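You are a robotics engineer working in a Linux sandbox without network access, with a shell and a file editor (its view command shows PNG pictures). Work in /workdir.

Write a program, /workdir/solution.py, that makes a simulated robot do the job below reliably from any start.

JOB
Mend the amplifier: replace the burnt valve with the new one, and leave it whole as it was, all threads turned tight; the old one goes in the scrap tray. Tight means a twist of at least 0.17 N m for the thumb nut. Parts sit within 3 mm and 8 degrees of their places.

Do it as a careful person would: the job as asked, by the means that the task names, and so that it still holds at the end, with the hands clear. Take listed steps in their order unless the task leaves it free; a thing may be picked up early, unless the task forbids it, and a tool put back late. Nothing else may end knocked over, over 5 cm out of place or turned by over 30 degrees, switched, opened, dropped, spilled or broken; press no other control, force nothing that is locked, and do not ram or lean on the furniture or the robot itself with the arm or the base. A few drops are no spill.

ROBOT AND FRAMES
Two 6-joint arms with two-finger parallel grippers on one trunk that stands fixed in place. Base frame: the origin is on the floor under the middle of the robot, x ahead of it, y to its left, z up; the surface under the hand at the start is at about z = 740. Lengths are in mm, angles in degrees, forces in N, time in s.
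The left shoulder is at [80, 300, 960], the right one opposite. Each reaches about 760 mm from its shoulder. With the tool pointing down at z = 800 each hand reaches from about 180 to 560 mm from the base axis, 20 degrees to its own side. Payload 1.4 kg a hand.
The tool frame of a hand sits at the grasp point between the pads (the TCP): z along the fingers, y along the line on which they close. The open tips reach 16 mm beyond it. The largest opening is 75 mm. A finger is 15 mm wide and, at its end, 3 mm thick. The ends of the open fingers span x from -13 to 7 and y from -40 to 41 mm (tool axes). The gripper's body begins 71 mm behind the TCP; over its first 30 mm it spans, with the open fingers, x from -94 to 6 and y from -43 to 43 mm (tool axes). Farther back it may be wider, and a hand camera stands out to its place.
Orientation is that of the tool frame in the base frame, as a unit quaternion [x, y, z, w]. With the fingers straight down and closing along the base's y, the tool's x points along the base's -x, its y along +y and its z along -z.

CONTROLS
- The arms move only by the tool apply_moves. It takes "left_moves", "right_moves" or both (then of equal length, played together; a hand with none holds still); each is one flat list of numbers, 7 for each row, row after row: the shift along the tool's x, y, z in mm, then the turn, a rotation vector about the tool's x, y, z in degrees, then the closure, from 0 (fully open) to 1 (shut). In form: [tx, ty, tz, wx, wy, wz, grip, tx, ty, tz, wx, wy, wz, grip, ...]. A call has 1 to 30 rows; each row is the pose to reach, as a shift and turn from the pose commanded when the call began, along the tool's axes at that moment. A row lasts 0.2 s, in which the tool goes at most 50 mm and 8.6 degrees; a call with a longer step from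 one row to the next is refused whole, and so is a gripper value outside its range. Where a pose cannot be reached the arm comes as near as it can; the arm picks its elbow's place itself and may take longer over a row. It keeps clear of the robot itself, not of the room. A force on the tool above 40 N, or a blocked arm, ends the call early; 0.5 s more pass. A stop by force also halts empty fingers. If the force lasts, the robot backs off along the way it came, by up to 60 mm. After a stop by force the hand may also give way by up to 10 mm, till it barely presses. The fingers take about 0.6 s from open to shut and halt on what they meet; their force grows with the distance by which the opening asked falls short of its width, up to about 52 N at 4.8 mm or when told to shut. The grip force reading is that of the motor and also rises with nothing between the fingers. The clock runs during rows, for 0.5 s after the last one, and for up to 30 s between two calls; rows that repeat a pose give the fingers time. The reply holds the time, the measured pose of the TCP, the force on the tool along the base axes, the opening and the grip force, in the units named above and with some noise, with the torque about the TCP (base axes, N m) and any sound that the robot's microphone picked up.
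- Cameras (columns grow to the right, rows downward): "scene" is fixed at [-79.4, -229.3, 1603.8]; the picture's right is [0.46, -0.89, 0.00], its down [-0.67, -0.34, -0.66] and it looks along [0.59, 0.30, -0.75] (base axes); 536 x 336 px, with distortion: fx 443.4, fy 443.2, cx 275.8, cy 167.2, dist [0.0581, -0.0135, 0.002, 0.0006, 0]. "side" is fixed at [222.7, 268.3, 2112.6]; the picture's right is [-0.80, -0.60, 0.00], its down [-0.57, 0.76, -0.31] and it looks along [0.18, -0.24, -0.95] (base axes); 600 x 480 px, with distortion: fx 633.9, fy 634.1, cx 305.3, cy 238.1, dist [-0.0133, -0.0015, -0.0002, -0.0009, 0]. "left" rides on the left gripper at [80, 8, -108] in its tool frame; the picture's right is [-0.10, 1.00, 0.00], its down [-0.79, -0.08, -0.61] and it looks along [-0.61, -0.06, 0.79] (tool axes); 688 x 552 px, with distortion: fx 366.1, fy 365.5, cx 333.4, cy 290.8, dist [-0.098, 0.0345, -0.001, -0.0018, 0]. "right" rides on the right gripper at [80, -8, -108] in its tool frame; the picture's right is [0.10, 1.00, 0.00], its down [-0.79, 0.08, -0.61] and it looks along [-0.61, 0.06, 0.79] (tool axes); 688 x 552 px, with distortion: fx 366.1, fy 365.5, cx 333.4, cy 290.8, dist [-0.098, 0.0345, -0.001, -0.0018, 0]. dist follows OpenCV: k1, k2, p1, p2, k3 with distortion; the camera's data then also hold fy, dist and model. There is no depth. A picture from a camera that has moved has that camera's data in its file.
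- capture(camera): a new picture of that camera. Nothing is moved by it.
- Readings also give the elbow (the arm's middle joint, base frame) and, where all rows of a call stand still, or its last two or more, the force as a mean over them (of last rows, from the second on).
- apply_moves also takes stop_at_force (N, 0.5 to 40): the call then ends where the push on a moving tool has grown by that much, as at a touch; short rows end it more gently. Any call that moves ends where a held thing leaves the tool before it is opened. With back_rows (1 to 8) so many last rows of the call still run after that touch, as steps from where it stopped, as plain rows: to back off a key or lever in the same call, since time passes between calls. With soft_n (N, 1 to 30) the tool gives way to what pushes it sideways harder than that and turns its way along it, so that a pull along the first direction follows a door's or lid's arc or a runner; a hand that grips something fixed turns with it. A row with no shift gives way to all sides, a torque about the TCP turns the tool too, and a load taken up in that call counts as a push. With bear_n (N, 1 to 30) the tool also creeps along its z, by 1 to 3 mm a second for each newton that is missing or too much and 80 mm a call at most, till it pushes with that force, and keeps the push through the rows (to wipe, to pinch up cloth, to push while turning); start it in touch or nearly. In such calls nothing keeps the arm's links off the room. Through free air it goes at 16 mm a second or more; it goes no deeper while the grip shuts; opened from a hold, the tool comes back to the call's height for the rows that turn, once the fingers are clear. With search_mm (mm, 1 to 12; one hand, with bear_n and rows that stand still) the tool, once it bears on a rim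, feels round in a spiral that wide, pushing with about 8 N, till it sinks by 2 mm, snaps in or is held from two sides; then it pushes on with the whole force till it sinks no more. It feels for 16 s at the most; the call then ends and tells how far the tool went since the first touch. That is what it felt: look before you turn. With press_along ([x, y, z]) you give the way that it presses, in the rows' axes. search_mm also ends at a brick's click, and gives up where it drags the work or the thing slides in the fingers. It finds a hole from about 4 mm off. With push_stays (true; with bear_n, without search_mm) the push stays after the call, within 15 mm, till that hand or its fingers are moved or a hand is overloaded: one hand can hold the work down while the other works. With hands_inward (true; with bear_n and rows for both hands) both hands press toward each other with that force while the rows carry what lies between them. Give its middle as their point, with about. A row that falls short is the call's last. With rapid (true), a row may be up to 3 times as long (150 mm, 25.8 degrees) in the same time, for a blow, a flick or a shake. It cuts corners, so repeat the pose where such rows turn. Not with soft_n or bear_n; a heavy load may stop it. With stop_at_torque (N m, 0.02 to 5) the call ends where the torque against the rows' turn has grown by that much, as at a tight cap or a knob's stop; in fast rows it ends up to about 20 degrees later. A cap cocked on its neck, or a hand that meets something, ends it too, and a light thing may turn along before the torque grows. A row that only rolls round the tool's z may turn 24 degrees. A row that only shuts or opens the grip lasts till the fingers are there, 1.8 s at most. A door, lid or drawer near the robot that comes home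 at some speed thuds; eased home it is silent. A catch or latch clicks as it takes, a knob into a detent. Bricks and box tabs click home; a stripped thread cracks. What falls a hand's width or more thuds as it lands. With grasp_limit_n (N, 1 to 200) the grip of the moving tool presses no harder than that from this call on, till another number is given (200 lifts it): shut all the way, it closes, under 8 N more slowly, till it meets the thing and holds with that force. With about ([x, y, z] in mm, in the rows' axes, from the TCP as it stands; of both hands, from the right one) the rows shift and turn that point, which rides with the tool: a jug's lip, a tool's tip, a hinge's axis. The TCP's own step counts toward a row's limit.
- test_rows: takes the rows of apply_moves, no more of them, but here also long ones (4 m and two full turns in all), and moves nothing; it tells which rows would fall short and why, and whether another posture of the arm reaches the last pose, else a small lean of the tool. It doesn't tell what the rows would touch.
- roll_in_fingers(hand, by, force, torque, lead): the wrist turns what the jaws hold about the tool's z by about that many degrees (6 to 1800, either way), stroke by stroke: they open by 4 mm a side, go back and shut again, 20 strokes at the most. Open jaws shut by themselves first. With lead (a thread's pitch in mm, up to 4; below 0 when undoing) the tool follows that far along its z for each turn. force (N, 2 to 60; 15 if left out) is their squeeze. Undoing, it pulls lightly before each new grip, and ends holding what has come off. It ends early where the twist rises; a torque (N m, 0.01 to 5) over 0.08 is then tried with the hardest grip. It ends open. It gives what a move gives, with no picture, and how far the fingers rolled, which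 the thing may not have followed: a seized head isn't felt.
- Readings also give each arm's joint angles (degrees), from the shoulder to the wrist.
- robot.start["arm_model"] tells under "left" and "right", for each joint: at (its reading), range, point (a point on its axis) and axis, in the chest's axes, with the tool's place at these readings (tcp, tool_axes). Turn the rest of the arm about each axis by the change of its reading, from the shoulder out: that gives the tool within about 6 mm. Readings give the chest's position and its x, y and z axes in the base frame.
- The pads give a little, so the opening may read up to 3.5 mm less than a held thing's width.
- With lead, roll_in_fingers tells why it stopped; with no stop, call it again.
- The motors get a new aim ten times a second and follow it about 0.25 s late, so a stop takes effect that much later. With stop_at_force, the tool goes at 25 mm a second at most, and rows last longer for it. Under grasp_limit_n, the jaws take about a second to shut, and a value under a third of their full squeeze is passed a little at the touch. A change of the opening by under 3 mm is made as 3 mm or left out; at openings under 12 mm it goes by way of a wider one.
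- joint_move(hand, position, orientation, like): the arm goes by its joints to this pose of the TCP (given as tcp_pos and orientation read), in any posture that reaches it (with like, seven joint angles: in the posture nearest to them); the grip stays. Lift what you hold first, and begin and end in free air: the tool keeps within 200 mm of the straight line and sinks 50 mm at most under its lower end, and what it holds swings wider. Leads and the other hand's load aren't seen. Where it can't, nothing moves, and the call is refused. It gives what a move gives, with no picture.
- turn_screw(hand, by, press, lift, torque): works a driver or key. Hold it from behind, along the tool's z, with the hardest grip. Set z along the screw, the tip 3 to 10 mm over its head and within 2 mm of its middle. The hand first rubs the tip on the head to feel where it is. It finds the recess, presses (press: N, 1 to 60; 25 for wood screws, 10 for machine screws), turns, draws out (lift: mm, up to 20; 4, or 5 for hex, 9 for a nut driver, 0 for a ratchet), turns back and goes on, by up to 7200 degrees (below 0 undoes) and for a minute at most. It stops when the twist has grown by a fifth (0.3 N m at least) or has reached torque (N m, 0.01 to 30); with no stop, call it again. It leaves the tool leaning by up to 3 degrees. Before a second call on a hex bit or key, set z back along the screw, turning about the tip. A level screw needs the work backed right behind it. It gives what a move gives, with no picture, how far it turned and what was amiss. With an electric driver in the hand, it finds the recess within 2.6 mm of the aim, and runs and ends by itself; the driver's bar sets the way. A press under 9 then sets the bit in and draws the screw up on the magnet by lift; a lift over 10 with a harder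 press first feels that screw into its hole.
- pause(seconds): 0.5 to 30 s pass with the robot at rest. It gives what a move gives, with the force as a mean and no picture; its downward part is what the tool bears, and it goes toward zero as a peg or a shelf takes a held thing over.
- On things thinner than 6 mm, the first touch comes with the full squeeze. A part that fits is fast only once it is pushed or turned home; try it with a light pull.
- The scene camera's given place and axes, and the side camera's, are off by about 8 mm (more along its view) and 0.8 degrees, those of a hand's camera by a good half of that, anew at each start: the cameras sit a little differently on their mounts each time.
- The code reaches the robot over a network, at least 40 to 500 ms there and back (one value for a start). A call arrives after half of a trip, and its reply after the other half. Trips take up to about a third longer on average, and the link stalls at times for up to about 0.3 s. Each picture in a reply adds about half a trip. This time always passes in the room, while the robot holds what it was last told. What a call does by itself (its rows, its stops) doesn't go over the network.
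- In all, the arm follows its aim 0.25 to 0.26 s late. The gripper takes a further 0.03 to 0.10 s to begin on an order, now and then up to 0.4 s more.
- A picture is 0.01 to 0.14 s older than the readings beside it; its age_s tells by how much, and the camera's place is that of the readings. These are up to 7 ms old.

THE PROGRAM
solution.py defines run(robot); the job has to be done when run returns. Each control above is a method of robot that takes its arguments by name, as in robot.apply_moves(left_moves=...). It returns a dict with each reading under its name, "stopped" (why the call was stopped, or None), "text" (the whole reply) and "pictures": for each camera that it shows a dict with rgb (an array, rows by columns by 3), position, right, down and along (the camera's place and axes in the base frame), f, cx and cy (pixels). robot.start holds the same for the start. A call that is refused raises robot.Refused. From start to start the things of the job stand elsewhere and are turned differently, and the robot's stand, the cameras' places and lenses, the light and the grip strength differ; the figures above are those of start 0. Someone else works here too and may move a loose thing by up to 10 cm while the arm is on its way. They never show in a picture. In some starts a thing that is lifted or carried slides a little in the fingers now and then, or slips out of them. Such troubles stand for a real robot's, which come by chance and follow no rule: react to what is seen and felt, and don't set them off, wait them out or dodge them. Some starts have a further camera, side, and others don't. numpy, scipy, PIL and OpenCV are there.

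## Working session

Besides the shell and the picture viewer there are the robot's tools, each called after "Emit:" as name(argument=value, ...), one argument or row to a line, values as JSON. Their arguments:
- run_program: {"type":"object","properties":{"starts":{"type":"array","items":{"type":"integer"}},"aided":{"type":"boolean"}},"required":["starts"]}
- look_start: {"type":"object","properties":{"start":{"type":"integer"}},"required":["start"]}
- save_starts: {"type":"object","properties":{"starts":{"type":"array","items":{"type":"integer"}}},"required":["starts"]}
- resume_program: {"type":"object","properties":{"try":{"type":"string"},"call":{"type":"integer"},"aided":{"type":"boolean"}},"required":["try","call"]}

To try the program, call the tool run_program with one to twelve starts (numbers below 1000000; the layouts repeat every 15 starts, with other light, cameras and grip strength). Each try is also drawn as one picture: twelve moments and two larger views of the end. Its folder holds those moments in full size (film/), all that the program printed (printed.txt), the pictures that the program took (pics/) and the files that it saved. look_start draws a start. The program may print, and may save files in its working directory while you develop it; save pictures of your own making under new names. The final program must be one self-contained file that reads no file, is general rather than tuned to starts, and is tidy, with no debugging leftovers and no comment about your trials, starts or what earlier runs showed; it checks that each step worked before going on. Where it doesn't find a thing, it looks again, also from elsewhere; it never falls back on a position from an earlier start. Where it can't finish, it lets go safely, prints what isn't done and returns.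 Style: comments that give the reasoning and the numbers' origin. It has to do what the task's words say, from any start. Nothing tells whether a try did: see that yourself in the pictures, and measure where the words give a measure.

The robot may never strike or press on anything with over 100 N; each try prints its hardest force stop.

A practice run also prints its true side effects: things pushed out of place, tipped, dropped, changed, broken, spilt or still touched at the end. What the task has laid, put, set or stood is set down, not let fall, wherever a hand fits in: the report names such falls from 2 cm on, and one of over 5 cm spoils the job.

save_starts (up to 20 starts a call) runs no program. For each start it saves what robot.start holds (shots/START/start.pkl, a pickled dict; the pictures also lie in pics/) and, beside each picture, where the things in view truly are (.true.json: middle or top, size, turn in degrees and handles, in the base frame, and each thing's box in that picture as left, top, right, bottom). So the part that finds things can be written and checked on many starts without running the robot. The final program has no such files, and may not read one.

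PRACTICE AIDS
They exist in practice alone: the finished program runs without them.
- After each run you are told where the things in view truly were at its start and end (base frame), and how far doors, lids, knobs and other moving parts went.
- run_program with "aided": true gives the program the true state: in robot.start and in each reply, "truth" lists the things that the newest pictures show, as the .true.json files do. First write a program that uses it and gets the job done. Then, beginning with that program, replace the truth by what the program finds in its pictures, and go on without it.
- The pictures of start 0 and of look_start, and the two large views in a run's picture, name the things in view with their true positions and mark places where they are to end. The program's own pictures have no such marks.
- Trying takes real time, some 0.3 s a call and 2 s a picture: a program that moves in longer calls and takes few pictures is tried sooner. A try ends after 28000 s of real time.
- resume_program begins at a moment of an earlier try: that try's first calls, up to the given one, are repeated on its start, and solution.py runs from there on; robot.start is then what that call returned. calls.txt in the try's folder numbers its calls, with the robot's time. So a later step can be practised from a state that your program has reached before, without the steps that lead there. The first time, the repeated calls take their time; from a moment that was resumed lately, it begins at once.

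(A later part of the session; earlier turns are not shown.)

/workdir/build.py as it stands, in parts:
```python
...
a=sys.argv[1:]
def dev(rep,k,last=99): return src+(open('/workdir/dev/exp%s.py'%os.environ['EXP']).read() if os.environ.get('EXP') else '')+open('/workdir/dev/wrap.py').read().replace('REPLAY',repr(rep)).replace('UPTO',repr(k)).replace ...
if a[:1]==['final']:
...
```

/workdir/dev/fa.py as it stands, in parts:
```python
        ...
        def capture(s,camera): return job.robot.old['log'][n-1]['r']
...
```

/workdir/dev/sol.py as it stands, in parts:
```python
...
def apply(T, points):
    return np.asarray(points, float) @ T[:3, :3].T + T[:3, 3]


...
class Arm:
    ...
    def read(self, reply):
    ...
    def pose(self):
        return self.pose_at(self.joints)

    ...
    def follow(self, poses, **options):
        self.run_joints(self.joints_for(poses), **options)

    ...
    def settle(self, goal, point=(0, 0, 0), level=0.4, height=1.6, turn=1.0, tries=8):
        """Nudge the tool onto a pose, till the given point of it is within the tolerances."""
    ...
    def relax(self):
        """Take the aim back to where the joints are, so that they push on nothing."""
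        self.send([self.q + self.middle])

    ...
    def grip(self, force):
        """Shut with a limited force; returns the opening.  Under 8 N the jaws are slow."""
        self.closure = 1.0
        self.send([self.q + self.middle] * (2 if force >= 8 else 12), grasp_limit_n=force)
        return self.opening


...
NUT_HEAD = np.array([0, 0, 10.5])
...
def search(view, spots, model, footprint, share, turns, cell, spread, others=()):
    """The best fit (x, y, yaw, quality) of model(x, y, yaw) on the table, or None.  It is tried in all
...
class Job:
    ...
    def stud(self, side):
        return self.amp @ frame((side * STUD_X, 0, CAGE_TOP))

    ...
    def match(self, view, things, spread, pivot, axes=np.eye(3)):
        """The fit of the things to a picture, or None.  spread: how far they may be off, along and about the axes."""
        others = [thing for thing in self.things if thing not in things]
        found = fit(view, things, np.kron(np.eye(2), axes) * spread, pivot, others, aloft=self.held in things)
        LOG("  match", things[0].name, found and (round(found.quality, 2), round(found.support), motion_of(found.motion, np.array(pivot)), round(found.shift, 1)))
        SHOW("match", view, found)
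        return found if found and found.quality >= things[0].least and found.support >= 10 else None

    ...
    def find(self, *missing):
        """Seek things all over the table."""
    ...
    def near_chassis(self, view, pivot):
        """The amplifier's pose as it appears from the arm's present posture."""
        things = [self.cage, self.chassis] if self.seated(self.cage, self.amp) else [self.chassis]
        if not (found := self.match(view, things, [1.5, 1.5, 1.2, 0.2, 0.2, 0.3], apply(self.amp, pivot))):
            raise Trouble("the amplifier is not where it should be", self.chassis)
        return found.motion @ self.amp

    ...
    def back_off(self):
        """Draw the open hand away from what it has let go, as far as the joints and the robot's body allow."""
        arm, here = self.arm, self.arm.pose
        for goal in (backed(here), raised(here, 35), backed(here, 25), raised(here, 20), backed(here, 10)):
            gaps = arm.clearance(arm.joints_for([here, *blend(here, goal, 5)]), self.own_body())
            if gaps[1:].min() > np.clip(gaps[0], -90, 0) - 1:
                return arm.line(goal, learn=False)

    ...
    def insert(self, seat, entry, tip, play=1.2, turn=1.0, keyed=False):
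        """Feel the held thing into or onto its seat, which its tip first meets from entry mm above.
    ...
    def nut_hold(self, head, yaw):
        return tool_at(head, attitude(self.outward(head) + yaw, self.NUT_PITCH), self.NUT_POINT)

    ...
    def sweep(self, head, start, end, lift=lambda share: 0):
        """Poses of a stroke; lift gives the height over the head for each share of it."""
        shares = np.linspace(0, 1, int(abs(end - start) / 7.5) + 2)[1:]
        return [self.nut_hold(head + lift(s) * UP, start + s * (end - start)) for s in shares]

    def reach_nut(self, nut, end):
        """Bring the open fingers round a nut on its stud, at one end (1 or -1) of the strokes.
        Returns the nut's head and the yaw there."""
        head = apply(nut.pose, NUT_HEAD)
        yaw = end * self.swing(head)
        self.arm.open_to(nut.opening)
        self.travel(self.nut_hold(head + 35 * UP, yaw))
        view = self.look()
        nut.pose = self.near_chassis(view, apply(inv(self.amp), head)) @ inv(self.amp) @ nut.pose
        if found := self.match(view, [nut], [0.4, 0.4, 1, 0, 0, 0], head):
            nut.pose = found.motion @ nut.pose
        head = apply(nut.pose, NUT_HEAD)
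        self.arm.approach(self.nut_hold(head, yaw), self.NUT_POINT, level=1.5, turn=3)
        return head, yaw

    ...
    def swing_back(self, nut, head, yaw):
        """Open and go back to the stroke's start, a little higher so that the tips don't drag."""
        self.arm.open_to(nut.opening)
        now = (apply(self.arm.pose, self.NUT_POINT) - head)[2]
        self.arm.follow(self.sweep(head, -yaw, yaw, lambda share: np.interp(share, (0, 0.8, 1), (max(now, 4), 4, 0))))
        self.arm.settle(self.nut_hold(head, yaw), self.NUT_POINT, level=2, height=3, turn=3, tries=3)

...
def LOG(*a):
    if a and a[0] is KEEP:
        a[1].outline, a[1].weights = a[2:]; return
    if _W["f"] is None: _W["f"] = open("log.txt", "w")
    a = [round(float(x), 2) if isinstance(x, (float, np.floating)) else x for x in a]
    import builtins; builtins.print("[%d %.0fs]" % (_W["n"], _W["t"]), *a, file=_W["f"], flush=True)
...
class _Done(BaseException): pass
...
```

```bash
cd /workdir; cat > dev/seat.py <<'EOF'
"""per screwed nut: local z shift, number of strokes, stepped strokes before tight, thread by count"""
import glob,re,sys
import numpy as np
rows=[]
for f in sorted(glob.glob('/workdir/runs/0[4-9]*/log.txt')):
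    L=open(f).read().split('\n'); cur=[]; sh=None
    for l in L:
        m=re.search(r'match cage .*array\(\[\s*([-\d.]+),\s*([-\d.]+),\s*([-\d.]+)',l)
        if m and not cur: sh=float(m[3])
        m=re.search(r'\]   down (-?\d+) (\d+) ([\d.]+) \[\s*([-\d.]+)\s+([-\d.]+)\s+([-\d.]+)\s*\] ([\d.]+) ([-\d.]+)',l)
        if m: cur.append([float(x) for x in m.groups()])
        if ('a nut is tight' in l or 'TROUBLE' in l) and cur:
            c=np.array(cur); half=-c[0,0]
            ends=(c[:,0]==-half); first=(c[:,0]==32-half)
            n=int(ends.sum()+(not ends[-1])); near=int(first.sum())
            print(f.split('/')[-2],'half',half,'shift',sh,'strokes',n,'turns %.1f'%(n*half/180),'near',near,'lat %.1f'%np.hypot(c[:,3],c[:,4]).max(),l[l.find(']')+2:][:60])
            rows.append((n*half/180,near,sh or 0)); cur=[]
r=np.array(rows);print(len(r),np.percentile(r,[0,5,50,95,100],axis=0))
EOF
python3 dev/seat.py > /tmp/seat.txt; awk '{k=$11} k<=2 || /TROUBLE/' /tmp/seat.txt | head -50; tail -6 /tmp/seat.txt; ls runs/066_start311 | grep state_c6; cat dev/exp4.py; cat dev/ed.py
```

```text
043_start68 half 80.0 shift 2.07 strokes 15 turns 6.7 near 1 lat 1.3 PRINT a nut is tight at 0.43 N m
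055_start109 half 90.0 shift 1.43 strokes 12 turns 6.0 near 2 lat 2.9 PRINT a nut is tight at 0.33 N m
058_start206 half 85.0 shift 3.65 strokes 17 turns 8.0 near 1 lat 1.8 PRINT a nut is tight at 0.33 N m
060_start218 half 80.0 shift 0.44 strokes 14 turns 6.2 near 1 lat 2.4 PRINT a nut is tight at 0.31 N m
061_start221 half 85.0 shift 2.45 strokes 15 turns 7.1 near 1 lat 2.2 PRINT a nut is tight at 0.34 N m
061_start224 half 90.0 shift 0.28 strokes 12 turns 6.0 near 2 lat 1.4 PRINT a nut is tight at 0.49 N m
062_start236 half 85.0 shift 2.32 strokes 14 turns 6.6 near 1 lat 1.4 PRINT a nut is tight at 0.37 N m
066_start311 half 85.0 shift 1.92 strokes 14 turns 6.6 near 1 lat 2.9 PRINT a nut is tight at 0.40 N m
88 [[ 6.          1.         -1.59      ]
 [ 6.          1.         -1.082     ]
 [ 6.          5.         -0.17      ]
 [ 6.51388889  7.          1.7485    ]
 [ 8.02777778  9.          3.65      ]]
066_start311 half 85.0 shift 1.92 strokes 14 turns 6.6 near 1 lat 2.9 PRINT a nut is tight at 0.40 N m
88 [[ 6.          1.         -1.59      ]
 [ 6.          1.         -1.082     ]
 [ 6.          5.         -0.17      ]
 [ 6.51388889  7.          1.7485    ]
 [ 8.02777778  9.          3.65      ]]
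state_c61.pkl
state_c635.pkl
state_c67.pkl

# ==== experiment: every insertion fails
def _failing(job, seat, entry, tip, **kw):
    job.arm.approach(raised(seat, entry + 4) @ inv(job.grasp), level=1, height=1.6, turn=1, tries=2)
    raise Trouble("forced: doesn't go in")
Job.insert = _failing
def sub(f,a,b,n=1):
    f='/workdir/'+(f if '/' in f else 'src/'+f.removesuffix('.py')+'.py');s=open(f).read();assert s.count(a)==n,(f,a,s.count(a));open(f,'w').write(s.replace(a,b))
def cut(f,a,b,new):
    f='/workdir/'+(f if '/' in f else 'src/'+f.removesuffix('.py')+'.py');s=open(f).read();assert s.count(a)==1,(f,a,s.count(a));i=s.index(a);j=s.index(b,i+1) if b else len(s);open(f,'w').write(s[:i]+new+s[j:])
```

```bash
cd /workdir; cat > solution.py <<'EOF'
import numpy as np
def run(robot):
    s=robot.start
    print(s["text"][:1500])
    print([t for t in s.get("truth") or [] if "nut" in t["name"]])
    r=robot.capture(camera="right")
    r=robot.pause(seconds=1)
    print({k:v for k,v in r.items() if k.startswith("right_")})
EOF
```

```text
(no output)
```

Emit:
resume_program(
  try="065_start311",
  call=612,
  aided=true,
)

```text
start 311: the program ran to its end; ended at 1644 s after 2 calls; force stops 0; side effects: amp nut0 is still touched; picture: runs/067_start311/film.png
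truly, at the start (base frame, mm): valve cage middle [425.0, -170.0, 860.0], turned -135.0 degrees; preamp valve middle [467.0, -128.0, 821.0], turned -135.0 degrees; new valve middle [537.0, 53.0, 755.0], turned 32.0 degrees; rectifier valve middle [383.0, -213.0, 826.0], turned -135.0 degrees; thumb nut middle [496.0, -99.0, 897.0], turned -135.0 degrees; thumb nut middle [354.0, -242.0, 897.0], turned -135.0 degrees; burnt valve middle [425.0, -170.0, 831.0], turned -135.0 degrees; amp scrap top [684.0, -104.0, 744.0], turned -156.0 degrees; amplifier chassis middle [448.0, -193.0, 822.0], turned -135.0 degrees; amplifier tone knob middle [352.0, -180.0, 775.0], turned to -135.0 degrees (shut -135.0, open 135.0); red bar magnet middle [319.0, -401.0, 752.0], turned -135.0 degrees; amplifier volume knob middle [386.0, -146.0, 775.0], turned to -135.0 degrees (shut -135.0, open 135.0); brass base plate middle [270.0, -352.0, 760.0], turned -135.0 degrees; blue bar magnet middle [349.0, -431.0, 752.0], turned -135.0 degrees; bass pickup cover middle [395.0, -482.0, 750.0], turned -135.0 degrees; cream bobbin middle [163.0, -441.0, 746.0], turned -135.0 degrees
truly, at the end (base frame, mm): valve cage middle [424.0, -171.0, 860.0], turned -135.0 degrees; preamp valve middle [467.0, -128.0, 821.0], turned -135.0 degrees; new valve middle [425.0, -170.0, 831.0], turned -134.0 degrees; rectifier valve middle [383.0, -213.0, 826.0], turned -135.0 degrees; thumb nut middle [496.0, -99.0, 897.0], turned 158.0 degrees; thumb nut middle [354.0, -242.0, 897.0], turned -66.0 degrees; burnt valve middle [709.0, -109.0, 759.0], turned 11.0 degrees; amp scrap top [683.0, -104.0, 744.0], turned -156.0 degrees; amplifier chassis middle [448.0, -193.0, 822.0], turned -135.0 degrees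; amplifier volume knob middle [386.0, -146.0, 775.0], turned to -135.0 degrees (shut -135.0, open 135.0); amplifier tone knob middle [352.0, -180.0, 775.0], turned to -135.0 degrees (shut -135.0, open 135.0); scrap tray middle [683.0, -104.0, 753.0], turned -156.0 degrees; leaflet middle [731.0, -369.0, 873.0], turned -133.0 degrees; brass base plate middle [270.0, -352.0, 760.0], turned -135.0 degrees; blue bar magnet middle [349.0, -431.0, 752.0], turned -135.0 degrees; bass pickup cover middle [395.0, -482.0, 750.0], turned -135.0 degrees
truly, parts that move: amplifier tone knob turns from -135 (shut) to 135 (open) degrees: -135 at the start, -135 to -135 on the way, -135 at the end; amplifier volume knob turns from -135 (shut) to 135 (open) degrees: -135 at the start, -135 to -135 on the way, -135 at the end
time: 1641.4
left_tcp_pos: [303.8, 300.4, 993.4]
left_orientation: [0.002, 1.0, -0.006, 0.011]
left_contact_force: [-0.7, 0.9, -0.4]
left_mean force: [0.23, 0.02, 0.05]
left_wrist_torque: [0.01, -0.02, 0.0]
left_opening: 75.0
left_grasp_force: 0.0
left_joint angles: [-0.5, 2.3, 0.0, 99.0, 77.4, 89.2, -0.7]
left_elbow: [89.9, 300.0, 1224.2]
right_tcp_pos: [504.4, -95.1, 926.2]
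right_orientation: [0.493, 0.843, -0.054, 0.209]
right_contact_force: [1.2, 0.0, -0.3]
right_mean force: [-5.5, -6.26, -1.19]
right_wrist_torque: [-0.01, -0.01, -0.04]
right_opening: 0.0
right_grasp_force: 42.1
right_joint angles: [27.9, 44.9, 0.0, 54.1, 73.2, 113.8, 86.9]
right_elbow: [242.0, -203.0, 1147.0]
right joints allow a turn about the tool's z of: [30.0, -50.0]
chest position: [0.0, -0.1, 960.1]
chest axes: [[1.0, 0.0, 0.0], [0.0, 1.0, 0.0], [0.0, 0.0, 1.0]]
stopped in row 28 (right hand): the held thing left the tool; the commanded pose is now the measured one
[{'name': 'thumb nut', 'centre': [496.0, -99.0, 897.0], 'size': [24.0, 23.0, 14.0], 'yaw': 158.0, 'tilt': 0, 'foot_top_z': [890.0, 904.0]}, {'name': 'thumb nut', 'centre': [354.0, -242.0, 897.0], 'size': [24.0, 23.0, 14.0], 'yaw': -66.0, 'tilt': 0, 'foot_top_z': [890.0, 904.0]}]
{'right_tcp_pos': [504.5, -95.4, 926.3], 'right_orientation': [0.493, 0.843, -0.055, 0.209], 'right_contact_force': [1.1, -0.8, 0.6], 'right_mean force': [0.66, 0.32, 0.67], 'right_wrist_torque': [-0.03, 0.03, 0.02], 'right_opening': 0.0, 'right_grasp_force': 42.5, 'right_joint angles': [27.9, 44.9, 0.0, 54.1, 73.1, 113.8, 86.9], 'right_elbow': [242.0, -203.0, 1147.0]}
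```

```bash
cd /workdir; ls runs/067_start311/pics | tail -5; ls runs/065_start311/pics | tail -14; python3 - <<'EOF'
import cv2,glob,numpy as np
fs=sorted(glob.glob('/workdir/runs/067_start311/pics/*right.png'))[-1:]+sorted(glob.glob('/workdir/runs/065_start311/pics/*right.png'))[-4:-1]
print(fs)
ims=[cv2.resize(cv2.LUT(cv2.imread(f),(255*(np.arange(256)/255)**.7).astype(np.uint8))[100:400,170:500],None,fx=1.8,fy=1.8,interpolation=cv2.INTER_CUBIC) for f in fs]
cv2.imwrite('/workdir/v/a.png',np.vstack([np.hstack(ims[:2]),np.hstack(ims[2:])]))
EOF
```

```text
675_right.json
675_right.png
518_right.json
518_right.png
592_right.json
592_right.png
602_right.json
602_right.png
615_right.json
615_right.png
681_right.json
681_right.png
700_right.json
700_right.png
716_right.json
716_right.png
['/workdir/runs/067_start311/pics/675_right.png', '/workdir/runs/065_start311/pics/615_right.png', '/workdir/runs/065_start311/pics/681_right.png', '/workdir/runs/065_start311/pics/700_right.png']
```

View /workdir/v/a.png

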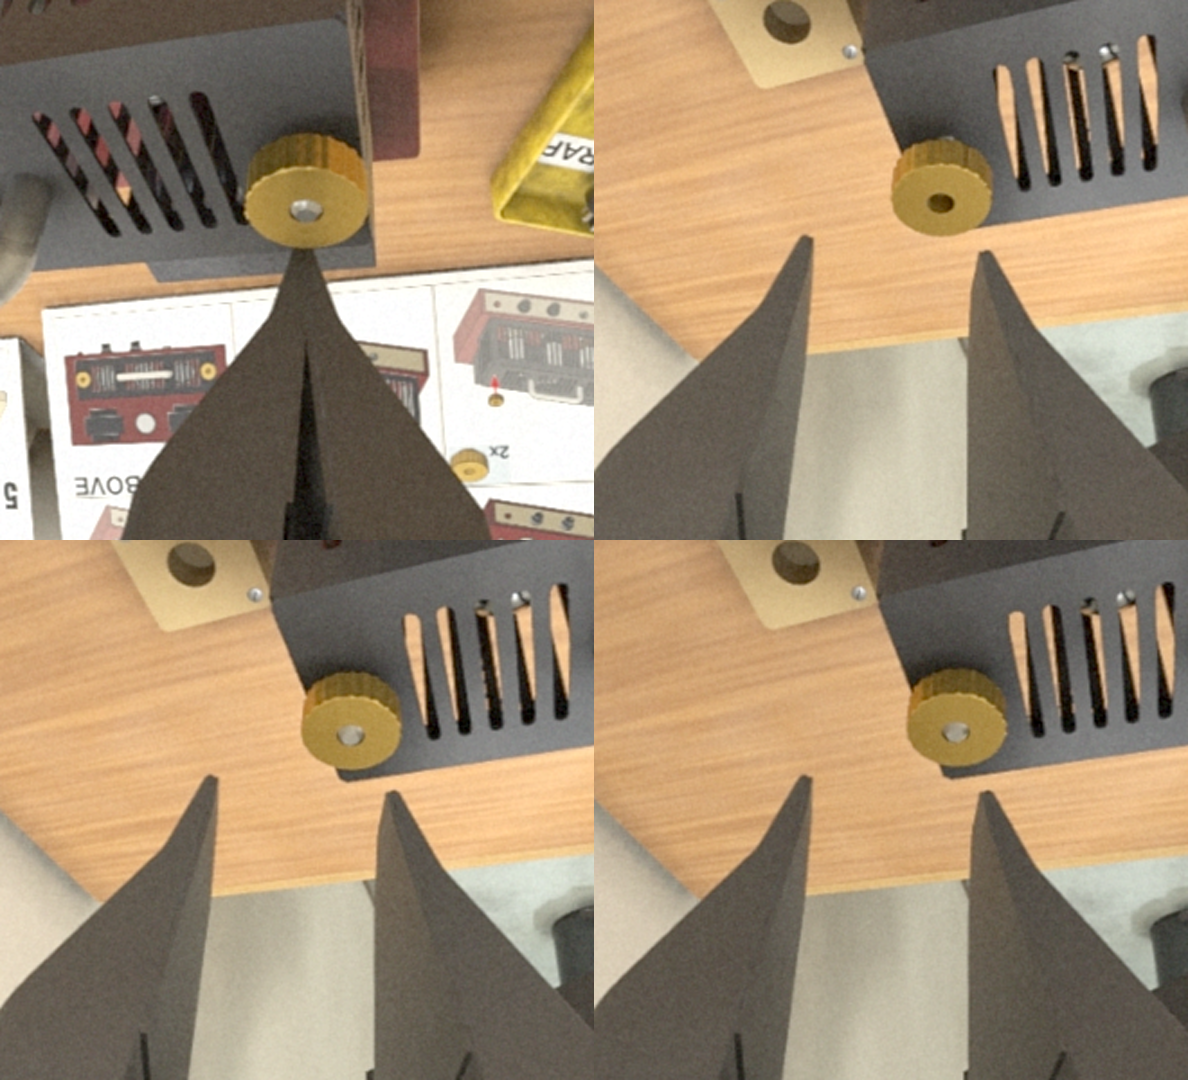

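```bash
cd /workdir; python3 - <<'EOF'
import sys;sys.path.insert(0,'/workdir/dev');from ed import *
sub('60_nuts','''        nut.pose = self.near_chassis(view, apply(inv(self.amp), head)) @ inv(self.amp) @ nut.pose
        if found := self.match(view, [nut], [0.4, 0.4, 1, 0, 0, 0], head):
            nut.pose = found.motion @ nut.pose
        head = apply(nut.pose, NUT_HEAD)
''','''        shift = self.near_chassis(view, apply(inv(self.amp), head)) @ inv(self.amp)
        nut.pose = shift @ nut.pose
        if found := self.match(view, [nut], [0.4, 0.4, 1, 0, 0, 0], head):
            nut.pose = found.motion @ nut.pose
        # The shift is the arm's error in this posture: it goes into the aim, but not into the nut's place.
        head, nut.pose = apply(nut.pose, NUT_HEAD), inv(shift) @ nut.pose
''')
EOF
cat > dev/exp5.py <<'EOF'

# ==== experiment: slipping strokes round seated nuts with the grip point shifted along the pads
def _hook(job, k):
    arm = job.arm; base = Job.NUT_POINT.copy()
    for nut, side in zip(job.nuts, (1, -1)):
        nut.pose = job.stud(side); Job.NUT_POINT = base
        head, yaw = job.reach_nut(nut, 1)
        for dx in (0, 2, 3.5, 5, -2, -4, -6, -8):
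            Job.NUT_POINT = base + (dx, 0, -0.36 * dx)
            try:
                arm.settle(job.nut_hold(head, yaw), job.NUT_POINT, level=1, height=2, turn=3, tries=4)
                a = apply(arm.pose, job.NUT_POINT) - head
                w = arm.grip(40)
                arm.follow(job.sweep(head, yaw, -yaw), learn=False)
                LOG("SLIP", side, dx, "held", w, arm.opening, arm.twist, arm.pose[:3, :3].T @ (apply(arm.pose, job.NUT_POINT) - head), a)
            except Trouble as x:
                LOG("SLIP", side, dx, "OFF", w, str(x)[:40]); arm.read(job.robot.pause(seconds=1)); arm.relax()
            job.swing_back(nut, head, yaw)
        job.back_off()
    raise _Done()
EOF
grep -h "STEP 14" runs/066_start311/log.txt runs/058_start206/log.txt runs/061_start221/log.txt runs/062_start236/log.txt runs/061_start224/log.txt; EXP=5 python3 build.py 066_start311,058_start206,061_start224 14
```

```text
[701 1761s] STEP 14 clearing the hand call 701 real 904.11
[833 1979s] STEP 14 clearing the hand call 833 real 1135.48
[663 1622s] STEP 14 clearing the hand call 663 real 1036.83
[688 1832s] STEP 14 clearing the hand call 688 real 1056.1
[671 1606s] STEP 14 clearing the hand call 671 real 1074.15
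resume 066_start311 call 701
resume 058_start206 call 833
resume 061_start224 call 671
```

Emit:
resume_program(
  try="066_start311",
  call=701,
  aided=true,
)

```text
start 311: the program ran to its end; ended at 2137 s after 145 calls; force stops 0; side effects: none; picture: runs/068_start311/film.png
truly, at the start (base frame, mm): valve cage middle [425.0, -170.0, 860.0], turned -135.0 degrees; preamp valve middle [467.0, -128.0, 821.0], turned -135.0 degrees; new valve middle [537.0, 53.0, 755.0], turned 32.0 degrees; rectifier valve middle [383.0, -213.0, 826.0], turned -135.0 degrees; thumb nut middle [496.0, -99.0, 897.0], turned -135.0 degrees; thumb nut middle [354.0, -242.0, 897.0], turned -135.0 degrees; burnt valve middle [425.0, -170.0, 831.0], turned -135.0 degrees; amp scrap top [684.0, -104.0, 744.0], turned -156.0 degrees; amplifier chassis middle [448.0, -193.0, 822.0], turned -135.0 degrees; amplifier tone knob middle [352.0, -180.0, 775.0], turned to -135.0 degrees (shut -135.0, open 135.0); red bar magnet middle [319.0, -401.0, 752.0], turned -135.0 degrees; amplifier volume knob middle [386.0, -146.0, 775.0], turned to -135.0 degrees (shut -135.0, open 135.0); brass base plate middle [270.0, -352.0, 760.0], turned -135.0 degrees; blue bar magnet middle [349.0, -431.0, 752.0], turned -135.0 degrees; bass pickup cover middle [395.0, -482.0, 750.0], turned -135.0 degrees; cream bobbin middle [163.0, -441.0, 746.0], turned -135.0 degrees
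truly, at the end (base frame, mm): valve cage middle [424.0, -171.0, 860.0], turned -135.0 degrees; preamp valve middle [467.0, -128.0, 821.0], turned -135.0 degrees; new valve middle [425.0, -170.0, 831.0], turned -135.0 degrees; rectifier valve middle [383.0, -213.0, 826.0], turned -135.0 degrees; thumb nut middle [496.0, -99.0, 897.0], turned 164.0 degrees; thumb nut middle [354.0, -242.0, 897.0], turned -96.0 degrees; burnt valve middle [708.0, -110.0, 759.0], turned 23.0 degrees; amp scrap top [684.0, -104.0, 744.0], turned -156.0 degrees; amplifier chassis middle [448.0, -193.0, 822.0], turned -135.0 degrees; amplifier volume knob middle [386.0, -146.0, 775.0], turned to -135.0 degrees (shut -135.0, open 135.0); scrap tray middle [684.0, -104.0, 753.0], turned -156.0 degrees; amplifier tone knob middle [352.0, -180.0, 775.0], turned to -135.0 degrees (shut -135.0, open 135.0); leaflet middle [731.0, -369.0, 873.0], turned -133.0 degrees; brass base plate middle [270.0, -352.0, 760.0], turned -135.0 degrees; blue bar magnet middle [349.0, -431.0, 752.0], turned -135.0 degrees; bass pickup cover middle [395.0, -482.0, 750.0], turned -135.0 degrees
truly, parts that move: amplifier tone knob turns from -135 (shut) to 135 (open) degrees: -135 at the start, -135 to -135 on the way, -135 at the end; amplifier volume knob turns from -135 (shut) to 135 (open) degrees: -135 at the start, -135 to -135 on the way, -135 at the end
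```

Emit:
resume_program(
  try="061_start224",
  call=671,
  aided=true,
)

```text
start 224: the program ran to its end; ended at 1928 s after 149 calls; force stops 0; side effects: none; picture: runs/069_start224/film.png
truly, at the start (base frame, mm): valve cage middle [425.0, -170.0, 860.0], turned -135.0 degrees; preamp valve middle [467.0, -128.0, 821.0], turned -135.0 degrees; new valve middle [403.0, -17.0, 755.0], turned 137.0 degrees; rectifier valve middle [383.0, -213.0, 826.0], turned -135.0 degrees; thumb nut middle [496.0, -99.0, 897.0], turned -135.0 degrees; thumb nut middle [354.0, -242.0, 897.0], turned -135.0 degrees; burnt valve middle [425.0, -170.0, 831.0], turned -135.0 degrees; amp scrap top [632.0, -56.0, 744.0], turned -161.0 degrees; amplifier chassis middle [448.0, -193.0, 822.0], turned -135.0 degrees; amplifier tone knob middle [352.0, -180.0, 775.0], turned to -135.0 degrees (shut -135.0, open 135.0); red bar magnet middle [319.0, -401.0, 752.0], turned -135.0 degrees; amplifier volume knob middle [386.0, -146.0, 775.0], turned to -135.0 degrees (shut -135.0, open 135.0); brass base plate middle [270.0, -352.0, 760.0], turned -135.0 degrees; blue bar magnet middle [349.0, -431.0, 752.0], turned -135.0 degrees; bass pickup cover middle [395.0, -482.0, 750.0], turned -135.0 degrees; cream bobbin middle [163.0, -441.0, 746.0], turned -135.0 degrees
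truly, at the end (base frame, mm): valve cage middle [424.0, -171.0, 860.0], turned -135.0 degrees; preamp valve middle [467.0, -128.0, 821.0], turned -135.0 degrees; new valve middle [425.0, -170.0, 831.0], turned -133.0 degrees; rectifier valve middle [383.0, -213.0, 826.0], turned -135.0 degrees; thumb nut middle [496.0, -99.0, 897.0], turned 167.0 degrees; thumb nut middle [354.0, -242.0, 897.0], turned -93.0 degrees; burnt valve middle [636.0, -44.0, 759.0], turned 173.0 degrees; amp scrap top [632.0, -56.0, 744.0], turned -161.0 degrees; amplifier chassis middle [448.0, -193.0, 822.0], turned -135.0 degrees; amplifier volume knob middle [386.0, -146.0, 775.0], turned to -135.0 degrees (shut -135.0, open 135.0); amplifier tone knob middle [352.0, -180.0, 775.0], turned to -135.0 degrees (shut -135.0, open 135.0); scrap tray middle [632.0, -56.0, 753.0], turned -161.0 degrees; leaflet middle [775.0, -310.0, 873.0], turned -126.0 degrees; brass base plate middle [270.0, -352.0, 760.0], turned -135.0 degrees; red bar magnet middle [319.0, -401.0, 752.0], turned -135.0 degrees; blue bar magnet middle [349.0, -431.0, 752.0], turned -135.0 degrees
truly, parts that move: amplifier tone knob turns from -135 (shut) to 135 (open) degrees: -135 at the start, -135 to -135 on the way, -135 at the end; amplifier volume knob turns from -135 (shut) to 135 (open) degrees: -135 at the start, -135 to -135 on the way, -135 at the end
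```

```bash
cd /workdir; for r in $(ls -d runs/068* runs/069*); do echo $r; grep "SLIP\|match\|Trace\|Error" $r/log.txt | cut -c1-170; done
```

```text
runs/068_start311
[706 1778s]   match cage (0.36, 240, array([-0.24, -0.06, -0.69, -0.02,  0.11,  0.09]), 1.1)
[706 1778s]   match nut (0.45, 58, array([0.51, 0.15, 0.3 , 0.  , 0.  , 0.  ]), 0.9)
[712 1793s] SLIP 1 0 OFF 22.9 the arm stopped: stopped in row 25 (righ
[721 1815s] SLIP 1 2 held 22.9 22.9 0.27 [ 0.7  -0.82  1.47] [-0.66 -0.11 -1.26]
[726 1830s] SLIP 1 3.5 OFF 22.9 the arm stopped: stopped in row 10 (righ
[736 1856s] SLIP 1 5 OFF 22.9 the arm stopped: stopped in row 25 (righ
[746 1879s] SLIP 1 -2 held 23.1 22.9 0.29 [-1.99 -0.4   1.2 ] [ 0.26 -0.76 -0.76]
[751 1896s] SLIP 1 -4 held 22.9 22.9 0.29 [-1.66 -0.07 -0.69] [ 0.83 -0.47  1.6 ]
[756 1909s] SLIP 1 -6 OFF 23.1 the arm stopped: stopped in row 10 (righ
[766 1930s] SLIP 1 -8 OFF 21.6 the arm stopped: stopped in row 4 (right
[777 1960s]   match cage (0.42, 135, array([-0.02,  1.3 , -0.13, -0.02,  0.1 ,  0.02]), 2.0)
[777 1960s]   match nut (0.44, 56, array([0.76, 0.41, 0.17, 0.  , 0.  , 0.  ]), 1.3)
[782 1974s] SLIP -1 0 held 22.9 22.7 0.38 [-1.   -0.12  1.96] [-0.33 -0.76 -1.7 ]
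[787 1987s] SLIP -1 2 OFF 22.9 the arm stopped: stopped in row 10 (righ
[798 2015s] SLIP -1 3.5 held 22.9 22.5 0.41 [ 2.09 -0.46  1.12] [ 0.9  -0.05  0.48]
[806 2033s] SLIP -1 5 OFF 22.9 the arm stopped: stopped in row 10 (righ
[816 2058s] SLIP -1 -2 held 22.9 22.5 0.4 [-1.64  0.04 -0.56] [0.26 0.66 1.82]
[824 2080s] SLIP -1 -4 held 22.9 22.3 0.42 [-1.56 -0.73 -0.82] [2.02 0.73 2.54]
[830 2097s] SLIP -1 -6 OFF 23.1 the arm stopped: stopped in row 11 (righ
[839 2117s] SLIP -1 -8 OFF 22.7 the arm stopped: stopped in row 6 (right
runs/069_start224
[675 1614s]   match cage (0.37, 251, array([ 0.15, -0.79, -0.37, -0.01, -0.05,  0.16]), 1.0)
[675 1614s]   match nut (0.57, 72, array([0.46, 0.2 , 0.44, 0.  , 0.  , 0.  ]), 1.0)
[679 1626s] SLIP 1 0 OFF 22.2 the arm stopped: stopped in row 28 (righ
[687 1646s] SLIP 1 2 OFF 22.2 the arm stopped: stopped in row 27 (righ
[696 1666s] SLIP 1 3.5 OFF 22.2 the arm stopped: stopped in row 25 (righ
[707 1686s] SLIP 1 5 OFF 22.8 the arm stopped: stopped in row 9 (right
[717 1707s] SLIP 1 -2 OFF 22.8 the arm stopped: stopped in row 13 (righ
[727 1730s] SLIP 1 -4 held 23.0 23.0 0.24 [-3.93 -0.59  2.24] [-0.57 -0.23 -1.59]
[733 1744s] SLIP 1 -6 OFF 23.0 the arm stopped: stopped in row 10 (righ
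[743 1763s] SLIP 1 -8 OFF 22.5 the arm stopped: stopped in row 7 (right
[754 1793s]   match cage (0.55, 132, array([ 0.49, -0.02,  0.47,  0.02, -0.08,  0.02]), 1.0)
[754 1793s]   match nut (0.56, 74, array([0.44, 0.11, 0.69, 0.  , 0.  , 0.  ]), 1.2)
[760 1806s] SLIP -1 0 held 22.5 23.0 0.33 [0.32 0.19 0.13] [ 0.63  0.23 -0.65]
[767 1821s] SLIP -1 2 OFF 23.0 the arm stopped: stopped in row 12 (righ
[776 1837s] SLIP -1 3.5 OFF 23.0 the arm stopped: stopped in row 10 (righ
[785 1854s] SLIP -1 5 OFF 23.0 the arm stopped: stopped in row 10 (righ
[795 1874s] SLIP -1 -2 held 23.0 23.0 0.32 [ 1.25 -0.32 -0.71] [0.3  0.13 1.  ]
[800 1887s] SLIP -1 -4 held 23.0 23.0 0.36 [-1.36 -0.24 -0.24] [-0.26 -0.26 -0.1 ]
[806 1900s] SLIP -1 -6 OFF 23.0 the arm stopped: stopped in row 12 (righ
[814 1914s] SLIP -1 -8 OFF 22.5 the arm stopped: stopped in row 7 (right
```

```bash
cd /workdir; cat > dev/turns.py <<'EOF'
import glob,re
import numpy as np
out=[]
for f in sorted(glob.glob('/workdir/runs/0[4-9]*/log.txt')):
    L=open(f).read().split('\n'); y0=None; tot=0; cmd=0; last=None
    for l in L:
        m=re.search(r'yaw (-?\d+)/',l)
        if '  lower' in l and m: y0=int(m[1]); tot=0; n=0; cmd=0; last=None
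        if ']   down' in l and m and y0 is not None:
            y=int(m[1]); d=(y0-y+20)%360-20; tot+=d; y0=y
            e=int(re.search(r'down (-?\d+)',l)[1])
            if last is None: half=-e; cmd=half+2*half; first=d
            else: cmd+= (last-e) if e<last else half-e
            last=e
        if 'a nut is tight' in l and y0 is not None:
            out.append((tot/360,cmd/360,first,half)); 
            if abs(tot/360-6.1)>0.12: print(f.split('/')[-2],np.round(out[-1],2))
            y0=None
o=np.array(out);print(len(o));print(np.percentile(o,[0,2,10,50,90,98,100],axis=0).round(2))
EOF
python3 dev/turns.py; sed -n 55,141p src/40_parts.py; grep -n "NUT_POINT\|THREAD\|\.tight\|TIP_POINTS" src/*.py | grep -v "^src/60_nuts"; sed -n 100,175p runs/065_start310/calls.txt | awk '{printf "%s:%s:%s ", $1,$2,substr($4,1,5)}'
```

```text
88
[[  6.06   6.08 149.    50.  ]
 [  6.07   6.09 153.48  50.  ]
 [  6.08   6.16 177.7   60.  ]
 [  6.1    6.21 263.    90.  ]
 [  6.11   6.38 271.3   90.  ]
 [  6.11   6.94 273.    90.  ]
 [  6.12   8.2  274.    90.  ]]
# Of each thing: its solids; the point about which it is fitted (middle); the spacing of its edge points
# (step); the least share of them that a true match finds.  If it is carried, also: the spheres that
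# stand for it; its greatest height; its weight; its least and greatest width in the fingers; the
# opening with which they come to it; and a point and the direction of the round part that they grip.
VALVE = dict(middle=VALVE_MIDDLE, step=1.5, least=0.13, tallest=95, weight=0.4, widths=(25, 32), opening=36,
             axle=(VALVE_MIDDLE, UP), spheres=[((0, 0, -5), 10)] + [((0, 0, z), 15.5) for z in (9, 27, 45, 63)])
MODELS = {
    "chassis": dict(solids=CHASSIS + INSIDE, middle=(0, 0, 830), step=2.5, least=0.15),
    "cage": dict(solids=CAGE + SLOTS, middle=(0, 0, 880), step=3.0, least=0.25, tallest=128, weight=2.85,
                 widths=(6, 13), opening=32, axle=(HANDLE, (1, 0, 0)),
                 spheres=[(c, 14) for c in itertools.product(np.linspace(-103, 103, 8), (-20, 20), (808, 843, 880))]),
    "nut": dict(solids=NUT, middle=NUT_HEAD, step=1.5, least=0.19, tallest=25, weight=0.3, widths=(10, 28), opening=36,
                axle=(NUT_HEAD, UP), spheres=[((0, 0, 9), 12)]),
    "new valve": dict(solids=NEW_VALVE, **VALVE),
    "burnt valve": dict(solids=BURNT_VALVE, **VALVE),
    "stand": dict(solids=STAND, middle=(0, 0, STAND_TOP), step=2.0, least=0.15),
    "tray": dict(solids=TRAY, middle=(0, 0, TRAY_RIM), step=3.0),
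}


class Thing(Body):
    """A body that the arm has to keep clear of."""

    def __init__(self, name, pose=None):
        self.name = name
        self.__dict__.update(MODELS[name])
        super().__init__(self.solids, pose, self.step)
        self.edge_points = np.vstack([np.empty((0, 3))] + [points for points, _ in self.fixed_edges])

    def boxes(self):
        sizes = [s if len(s) == 6 else (s[0] - s[2], s[0] + s[2], s[1] - s[2], s[1] + s[2], s[3], s[4])
                 for _, s in self.solids]
        return [(self.pose, s) for s in sizes if s[5] - s[4] > 3]

    def load(self, grasp):
        """Its spheres in the tool frame; grasp is its pose there."""
        return [(apply(grasp, centre), radius) for centre, radius in self.spheres]

    def balls(self):
        """The centres and the radii of its spheres."""
        return [np.array(part) for part in zip(*self.spheres)]

    def fills(self, opening):
        return self.widths[0] < opening < self.widths[1]

    def rest_height(self, R):
        """Of its middle over what it lies on, in one or many attitudes."""
        return (R[..., 2, :] @ (self.middle - self.edge_points).T).max(-1)

    def inner_points(self):
        centres, radii = self.balls()
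        return np.vstack([centres + 0.4 * radii[:, None] * way for way in np.r_[np.eye(3), -np.eye(3)]])

    def is_level(self, pose):
        """Is it tilted so as it rests on something flat?"""
        return abs(between(pose[:3, 2], UP) - 90 * ("valve" in self.name)) < 5

    def attitudes(self):
        """How a round thing may lie after a fall."""
        return [rot(z=yaw) @ rot(y=tilt) for tilt in range(0, 181, 15) for yaw in np.linspace(
            0, 360, 1 + int(24 * np.sin(np.radians(tilt))) * (1 + (tilt == 90)), endpoint=False)]

    def room(self, poses, obstacles):
        """Its gap to the obstacles in each of the poses."""
        centres, radii = self.balls()
        points = centres @ poses[..., :3, :3].swapaxes(-1, -2) + poses[..., None, :3, 3]
        return (distance(points, obstacles) - radii).min(-1)


def lying(x, y, yaw):
    """A valve on the table, its dome toward yaw.  The base is wider than the glass, so the dome is lower."""
    return frame((x, y, TABLE + 15.3), rot(z=yaw) @ rot(y=91.4)) @ frame(-VALVE_MIDDLE)


# Places on the table (in the amplifier's frame) to look at, the likeliest first; and the table's
# extent, up to the leaflet that stands behind the amplifier.
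TABLE_SPOTS = [(-200, -80), (-230, 80), (-40, -130), (-300, -150), (-130, -220), (110, -170), (-330, 30), (-190, 160),
               (200, -40), (0, 150)]
TABLE_TOP = (-396, 420, -303, 200)

# How a thing is sought on the table: its pose at a place, its footprint and height, the turns that
# differ, and its colour (by brightness, red over green, green over blue, each less that of the wood).
SOUGHT = {
    "new valve": (lying, (-32, 36, -14, 14), 15, range(0, 360, 6), lambda light, red, yellow: red + yellow < -0.5),
    "stand": (placed, (-28, 28, -28, 28), 15, range(0, 90, 8),
              lambda light, red, yellow: (red < -0.1) & (yellow - red > 0.08) & (light > 0)),
}
src/40_parts.py:15:STUD_LEAD, THREAD = 8.5, 6.5    # a nut slides this far down a stud, and is then screwed down this far
src/50_job.py:224:        self.closed, self.tight = True, list(self.nuts)
src/80_steps.py:115:            if not ready or not at_hand or len(self.tight) == len(self.nuts):
src/80_steps.py:122:                  "the cage is not on": self.closed, "a nut is not on tight": len(self.tight) == len(self.nuts),
100:232.7:apply 101:239.4:apply 102:240.8:apply 103:247.2:apply 104:248.7:apply 105:249.9:apply 106:256.7:apply 107:257.6:apply 108:259.2:apply 109:265.5:apply 110:266.7:apply 111:273.4:apply 112:275.0:apply 113:281.1:apply 114:282.3:apply 115:289.1:apply 116:290.0:apply 117:291.6:apply 118:297.9:apply 119:299.1:apply 120:305.9:apply 121:307.4:apply 122:313.8:apply 123:315.0:apply 124:321.7:apply 125:323.3:apply 126:329.6:apply 127:330.8:apply 128:337.5:apply 129:339.1:apply 130:345.5:apply 131:346.6:apply 132:353.4:apply 133:354.9:apply 134:361.3:apply 135:362.4:apply 136:369.2:apply 137:370.8:apply 138:376.9:apply 139:378.1:apply 140:384.9:apply 141:386.6:apply 142:386.9:captu 143:392.1:apply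 144:394.2:apply 145:397.2:apply 146:397.5:captu 147:399.4:apply 148:401.5:apply 149:403.5:apply 150:404.6:apply 151:405.8:apply 152:408.1:apply 153:414.0:apply 154:414.2:captu 155:421.4:apply 156:421.6:captu 157:428.7:apply 158:429.0:captu 159:435.5:apply 160:435.7:captu 161:442.1:apply 162:442.3:captu 163:443.4:apply 164:450.2:apply 165:457.0:apply 166:457.2:captu 167:461.2:apply 168:462.6:apply 169:463.7:apply 170:470.3:apply 171:471.9:apply 172:478.0:apply 173:479.2:apply 174:485.8:apply 175:487.1:apply 
```

```bash
cd /workdir; grep -n "def retrieve" -A75 src/52_fallen.py; grep -h "stroke" runs/062_start236/log.txt | head -30
```

```text
245:    def retrieve(self, thing):
246-        """Find a thing that has fallen or been moved."""
247-        self.lose(thing)
248-        pose = next((pose for pose in self.sightings(thing) if pose is not None), None)
249-        if pose is None:
250-            raise Trouble("the %s is nowhere to be seen" % thing.name)
251-        # The cage looks the same either way round, and is to stay as it was.
252-        flipped = thing is self.cage and pose[:3, 0] @ thing.pose[:3, 0] < 0
253-        thing.pose, self.lost = pose @ placed(0, 0, 180 * flipped), None
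254-        self.things.append(thing)
255-        LOG("  retrieved", thing.name, apply(inv(self.amp), apply(pose, thing.middle)), TRUE(self, thing))
[168 367s] stroke [-0.74 -0.02  2.27] 22.8
[173 384s] stroke [-0.56  0.37  2.13] 22.8
[179 403s] stroke [-0.85  1.07  2.15] 22.3
[184 420s] stroke [-0.89  1.38  2.29] 22.3
[189 437s] stroke [-0.76  1.01  2.14] 22.3
[194 454s] stroke [-1.22  1.07  2.34] 22.1
[199 471s] stroke [-0.83  1.18  1.97] 22.3
[204 489s] stroke [-1.04  0.95  2.41] 22.1
[209 506s] stroke [-0.83  0.95  1.9 ] 22.3
[214 523s] stroke [-0.78  1.61  2.15] 22.3
[219 540s] stroke [-1.06  0.72  2.06] 22.1
[223 556s] stroke [-0.73  1.14  2.15] 22.3
[228 574s] stroke [-0.93  0.68 10.39] 22.3
[261 664s] stroke [ 0.61 -2.1   0.65] 22.3
[267 683s] stroke [ 0.75 -2.34  0.71] 22.8
[273 702s] stroke [ 0.96 -2.36  0.65] 23.0
[279 722s] stroke [ 0.77 -2.15  0.76] 22.3
[285 742s] stroke [ 0.9  -1.93  0.26] 22.5
[292 762s] stroke [ 0.77 -1.88  0.03] 23.0
[299 782s] stroke [ 0.74 -1.81  0.87] 22.3
[306 803s] stroke [ 0.76 -1.88  0.89] 22.3
[313 823s] stroke [ 0.69 -1.84  0.78] 23.0
[320 844s] stroke [ 0.75 -1.98  0.83] 23.0
[327 864s] stroke [ 0.98 -2.44  0.07] 22.3
[334 884s] stroke [ 0.82 -1.57  0.49] 22.5
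[341 904s] stroke [-2.71 -1.56  8.27] 23.0
[504 1286s] stroke [-0.41  0.58  2.43] 22.1
[618 1582s] stroke [-0.34  1.51  1.51] 23.0
```

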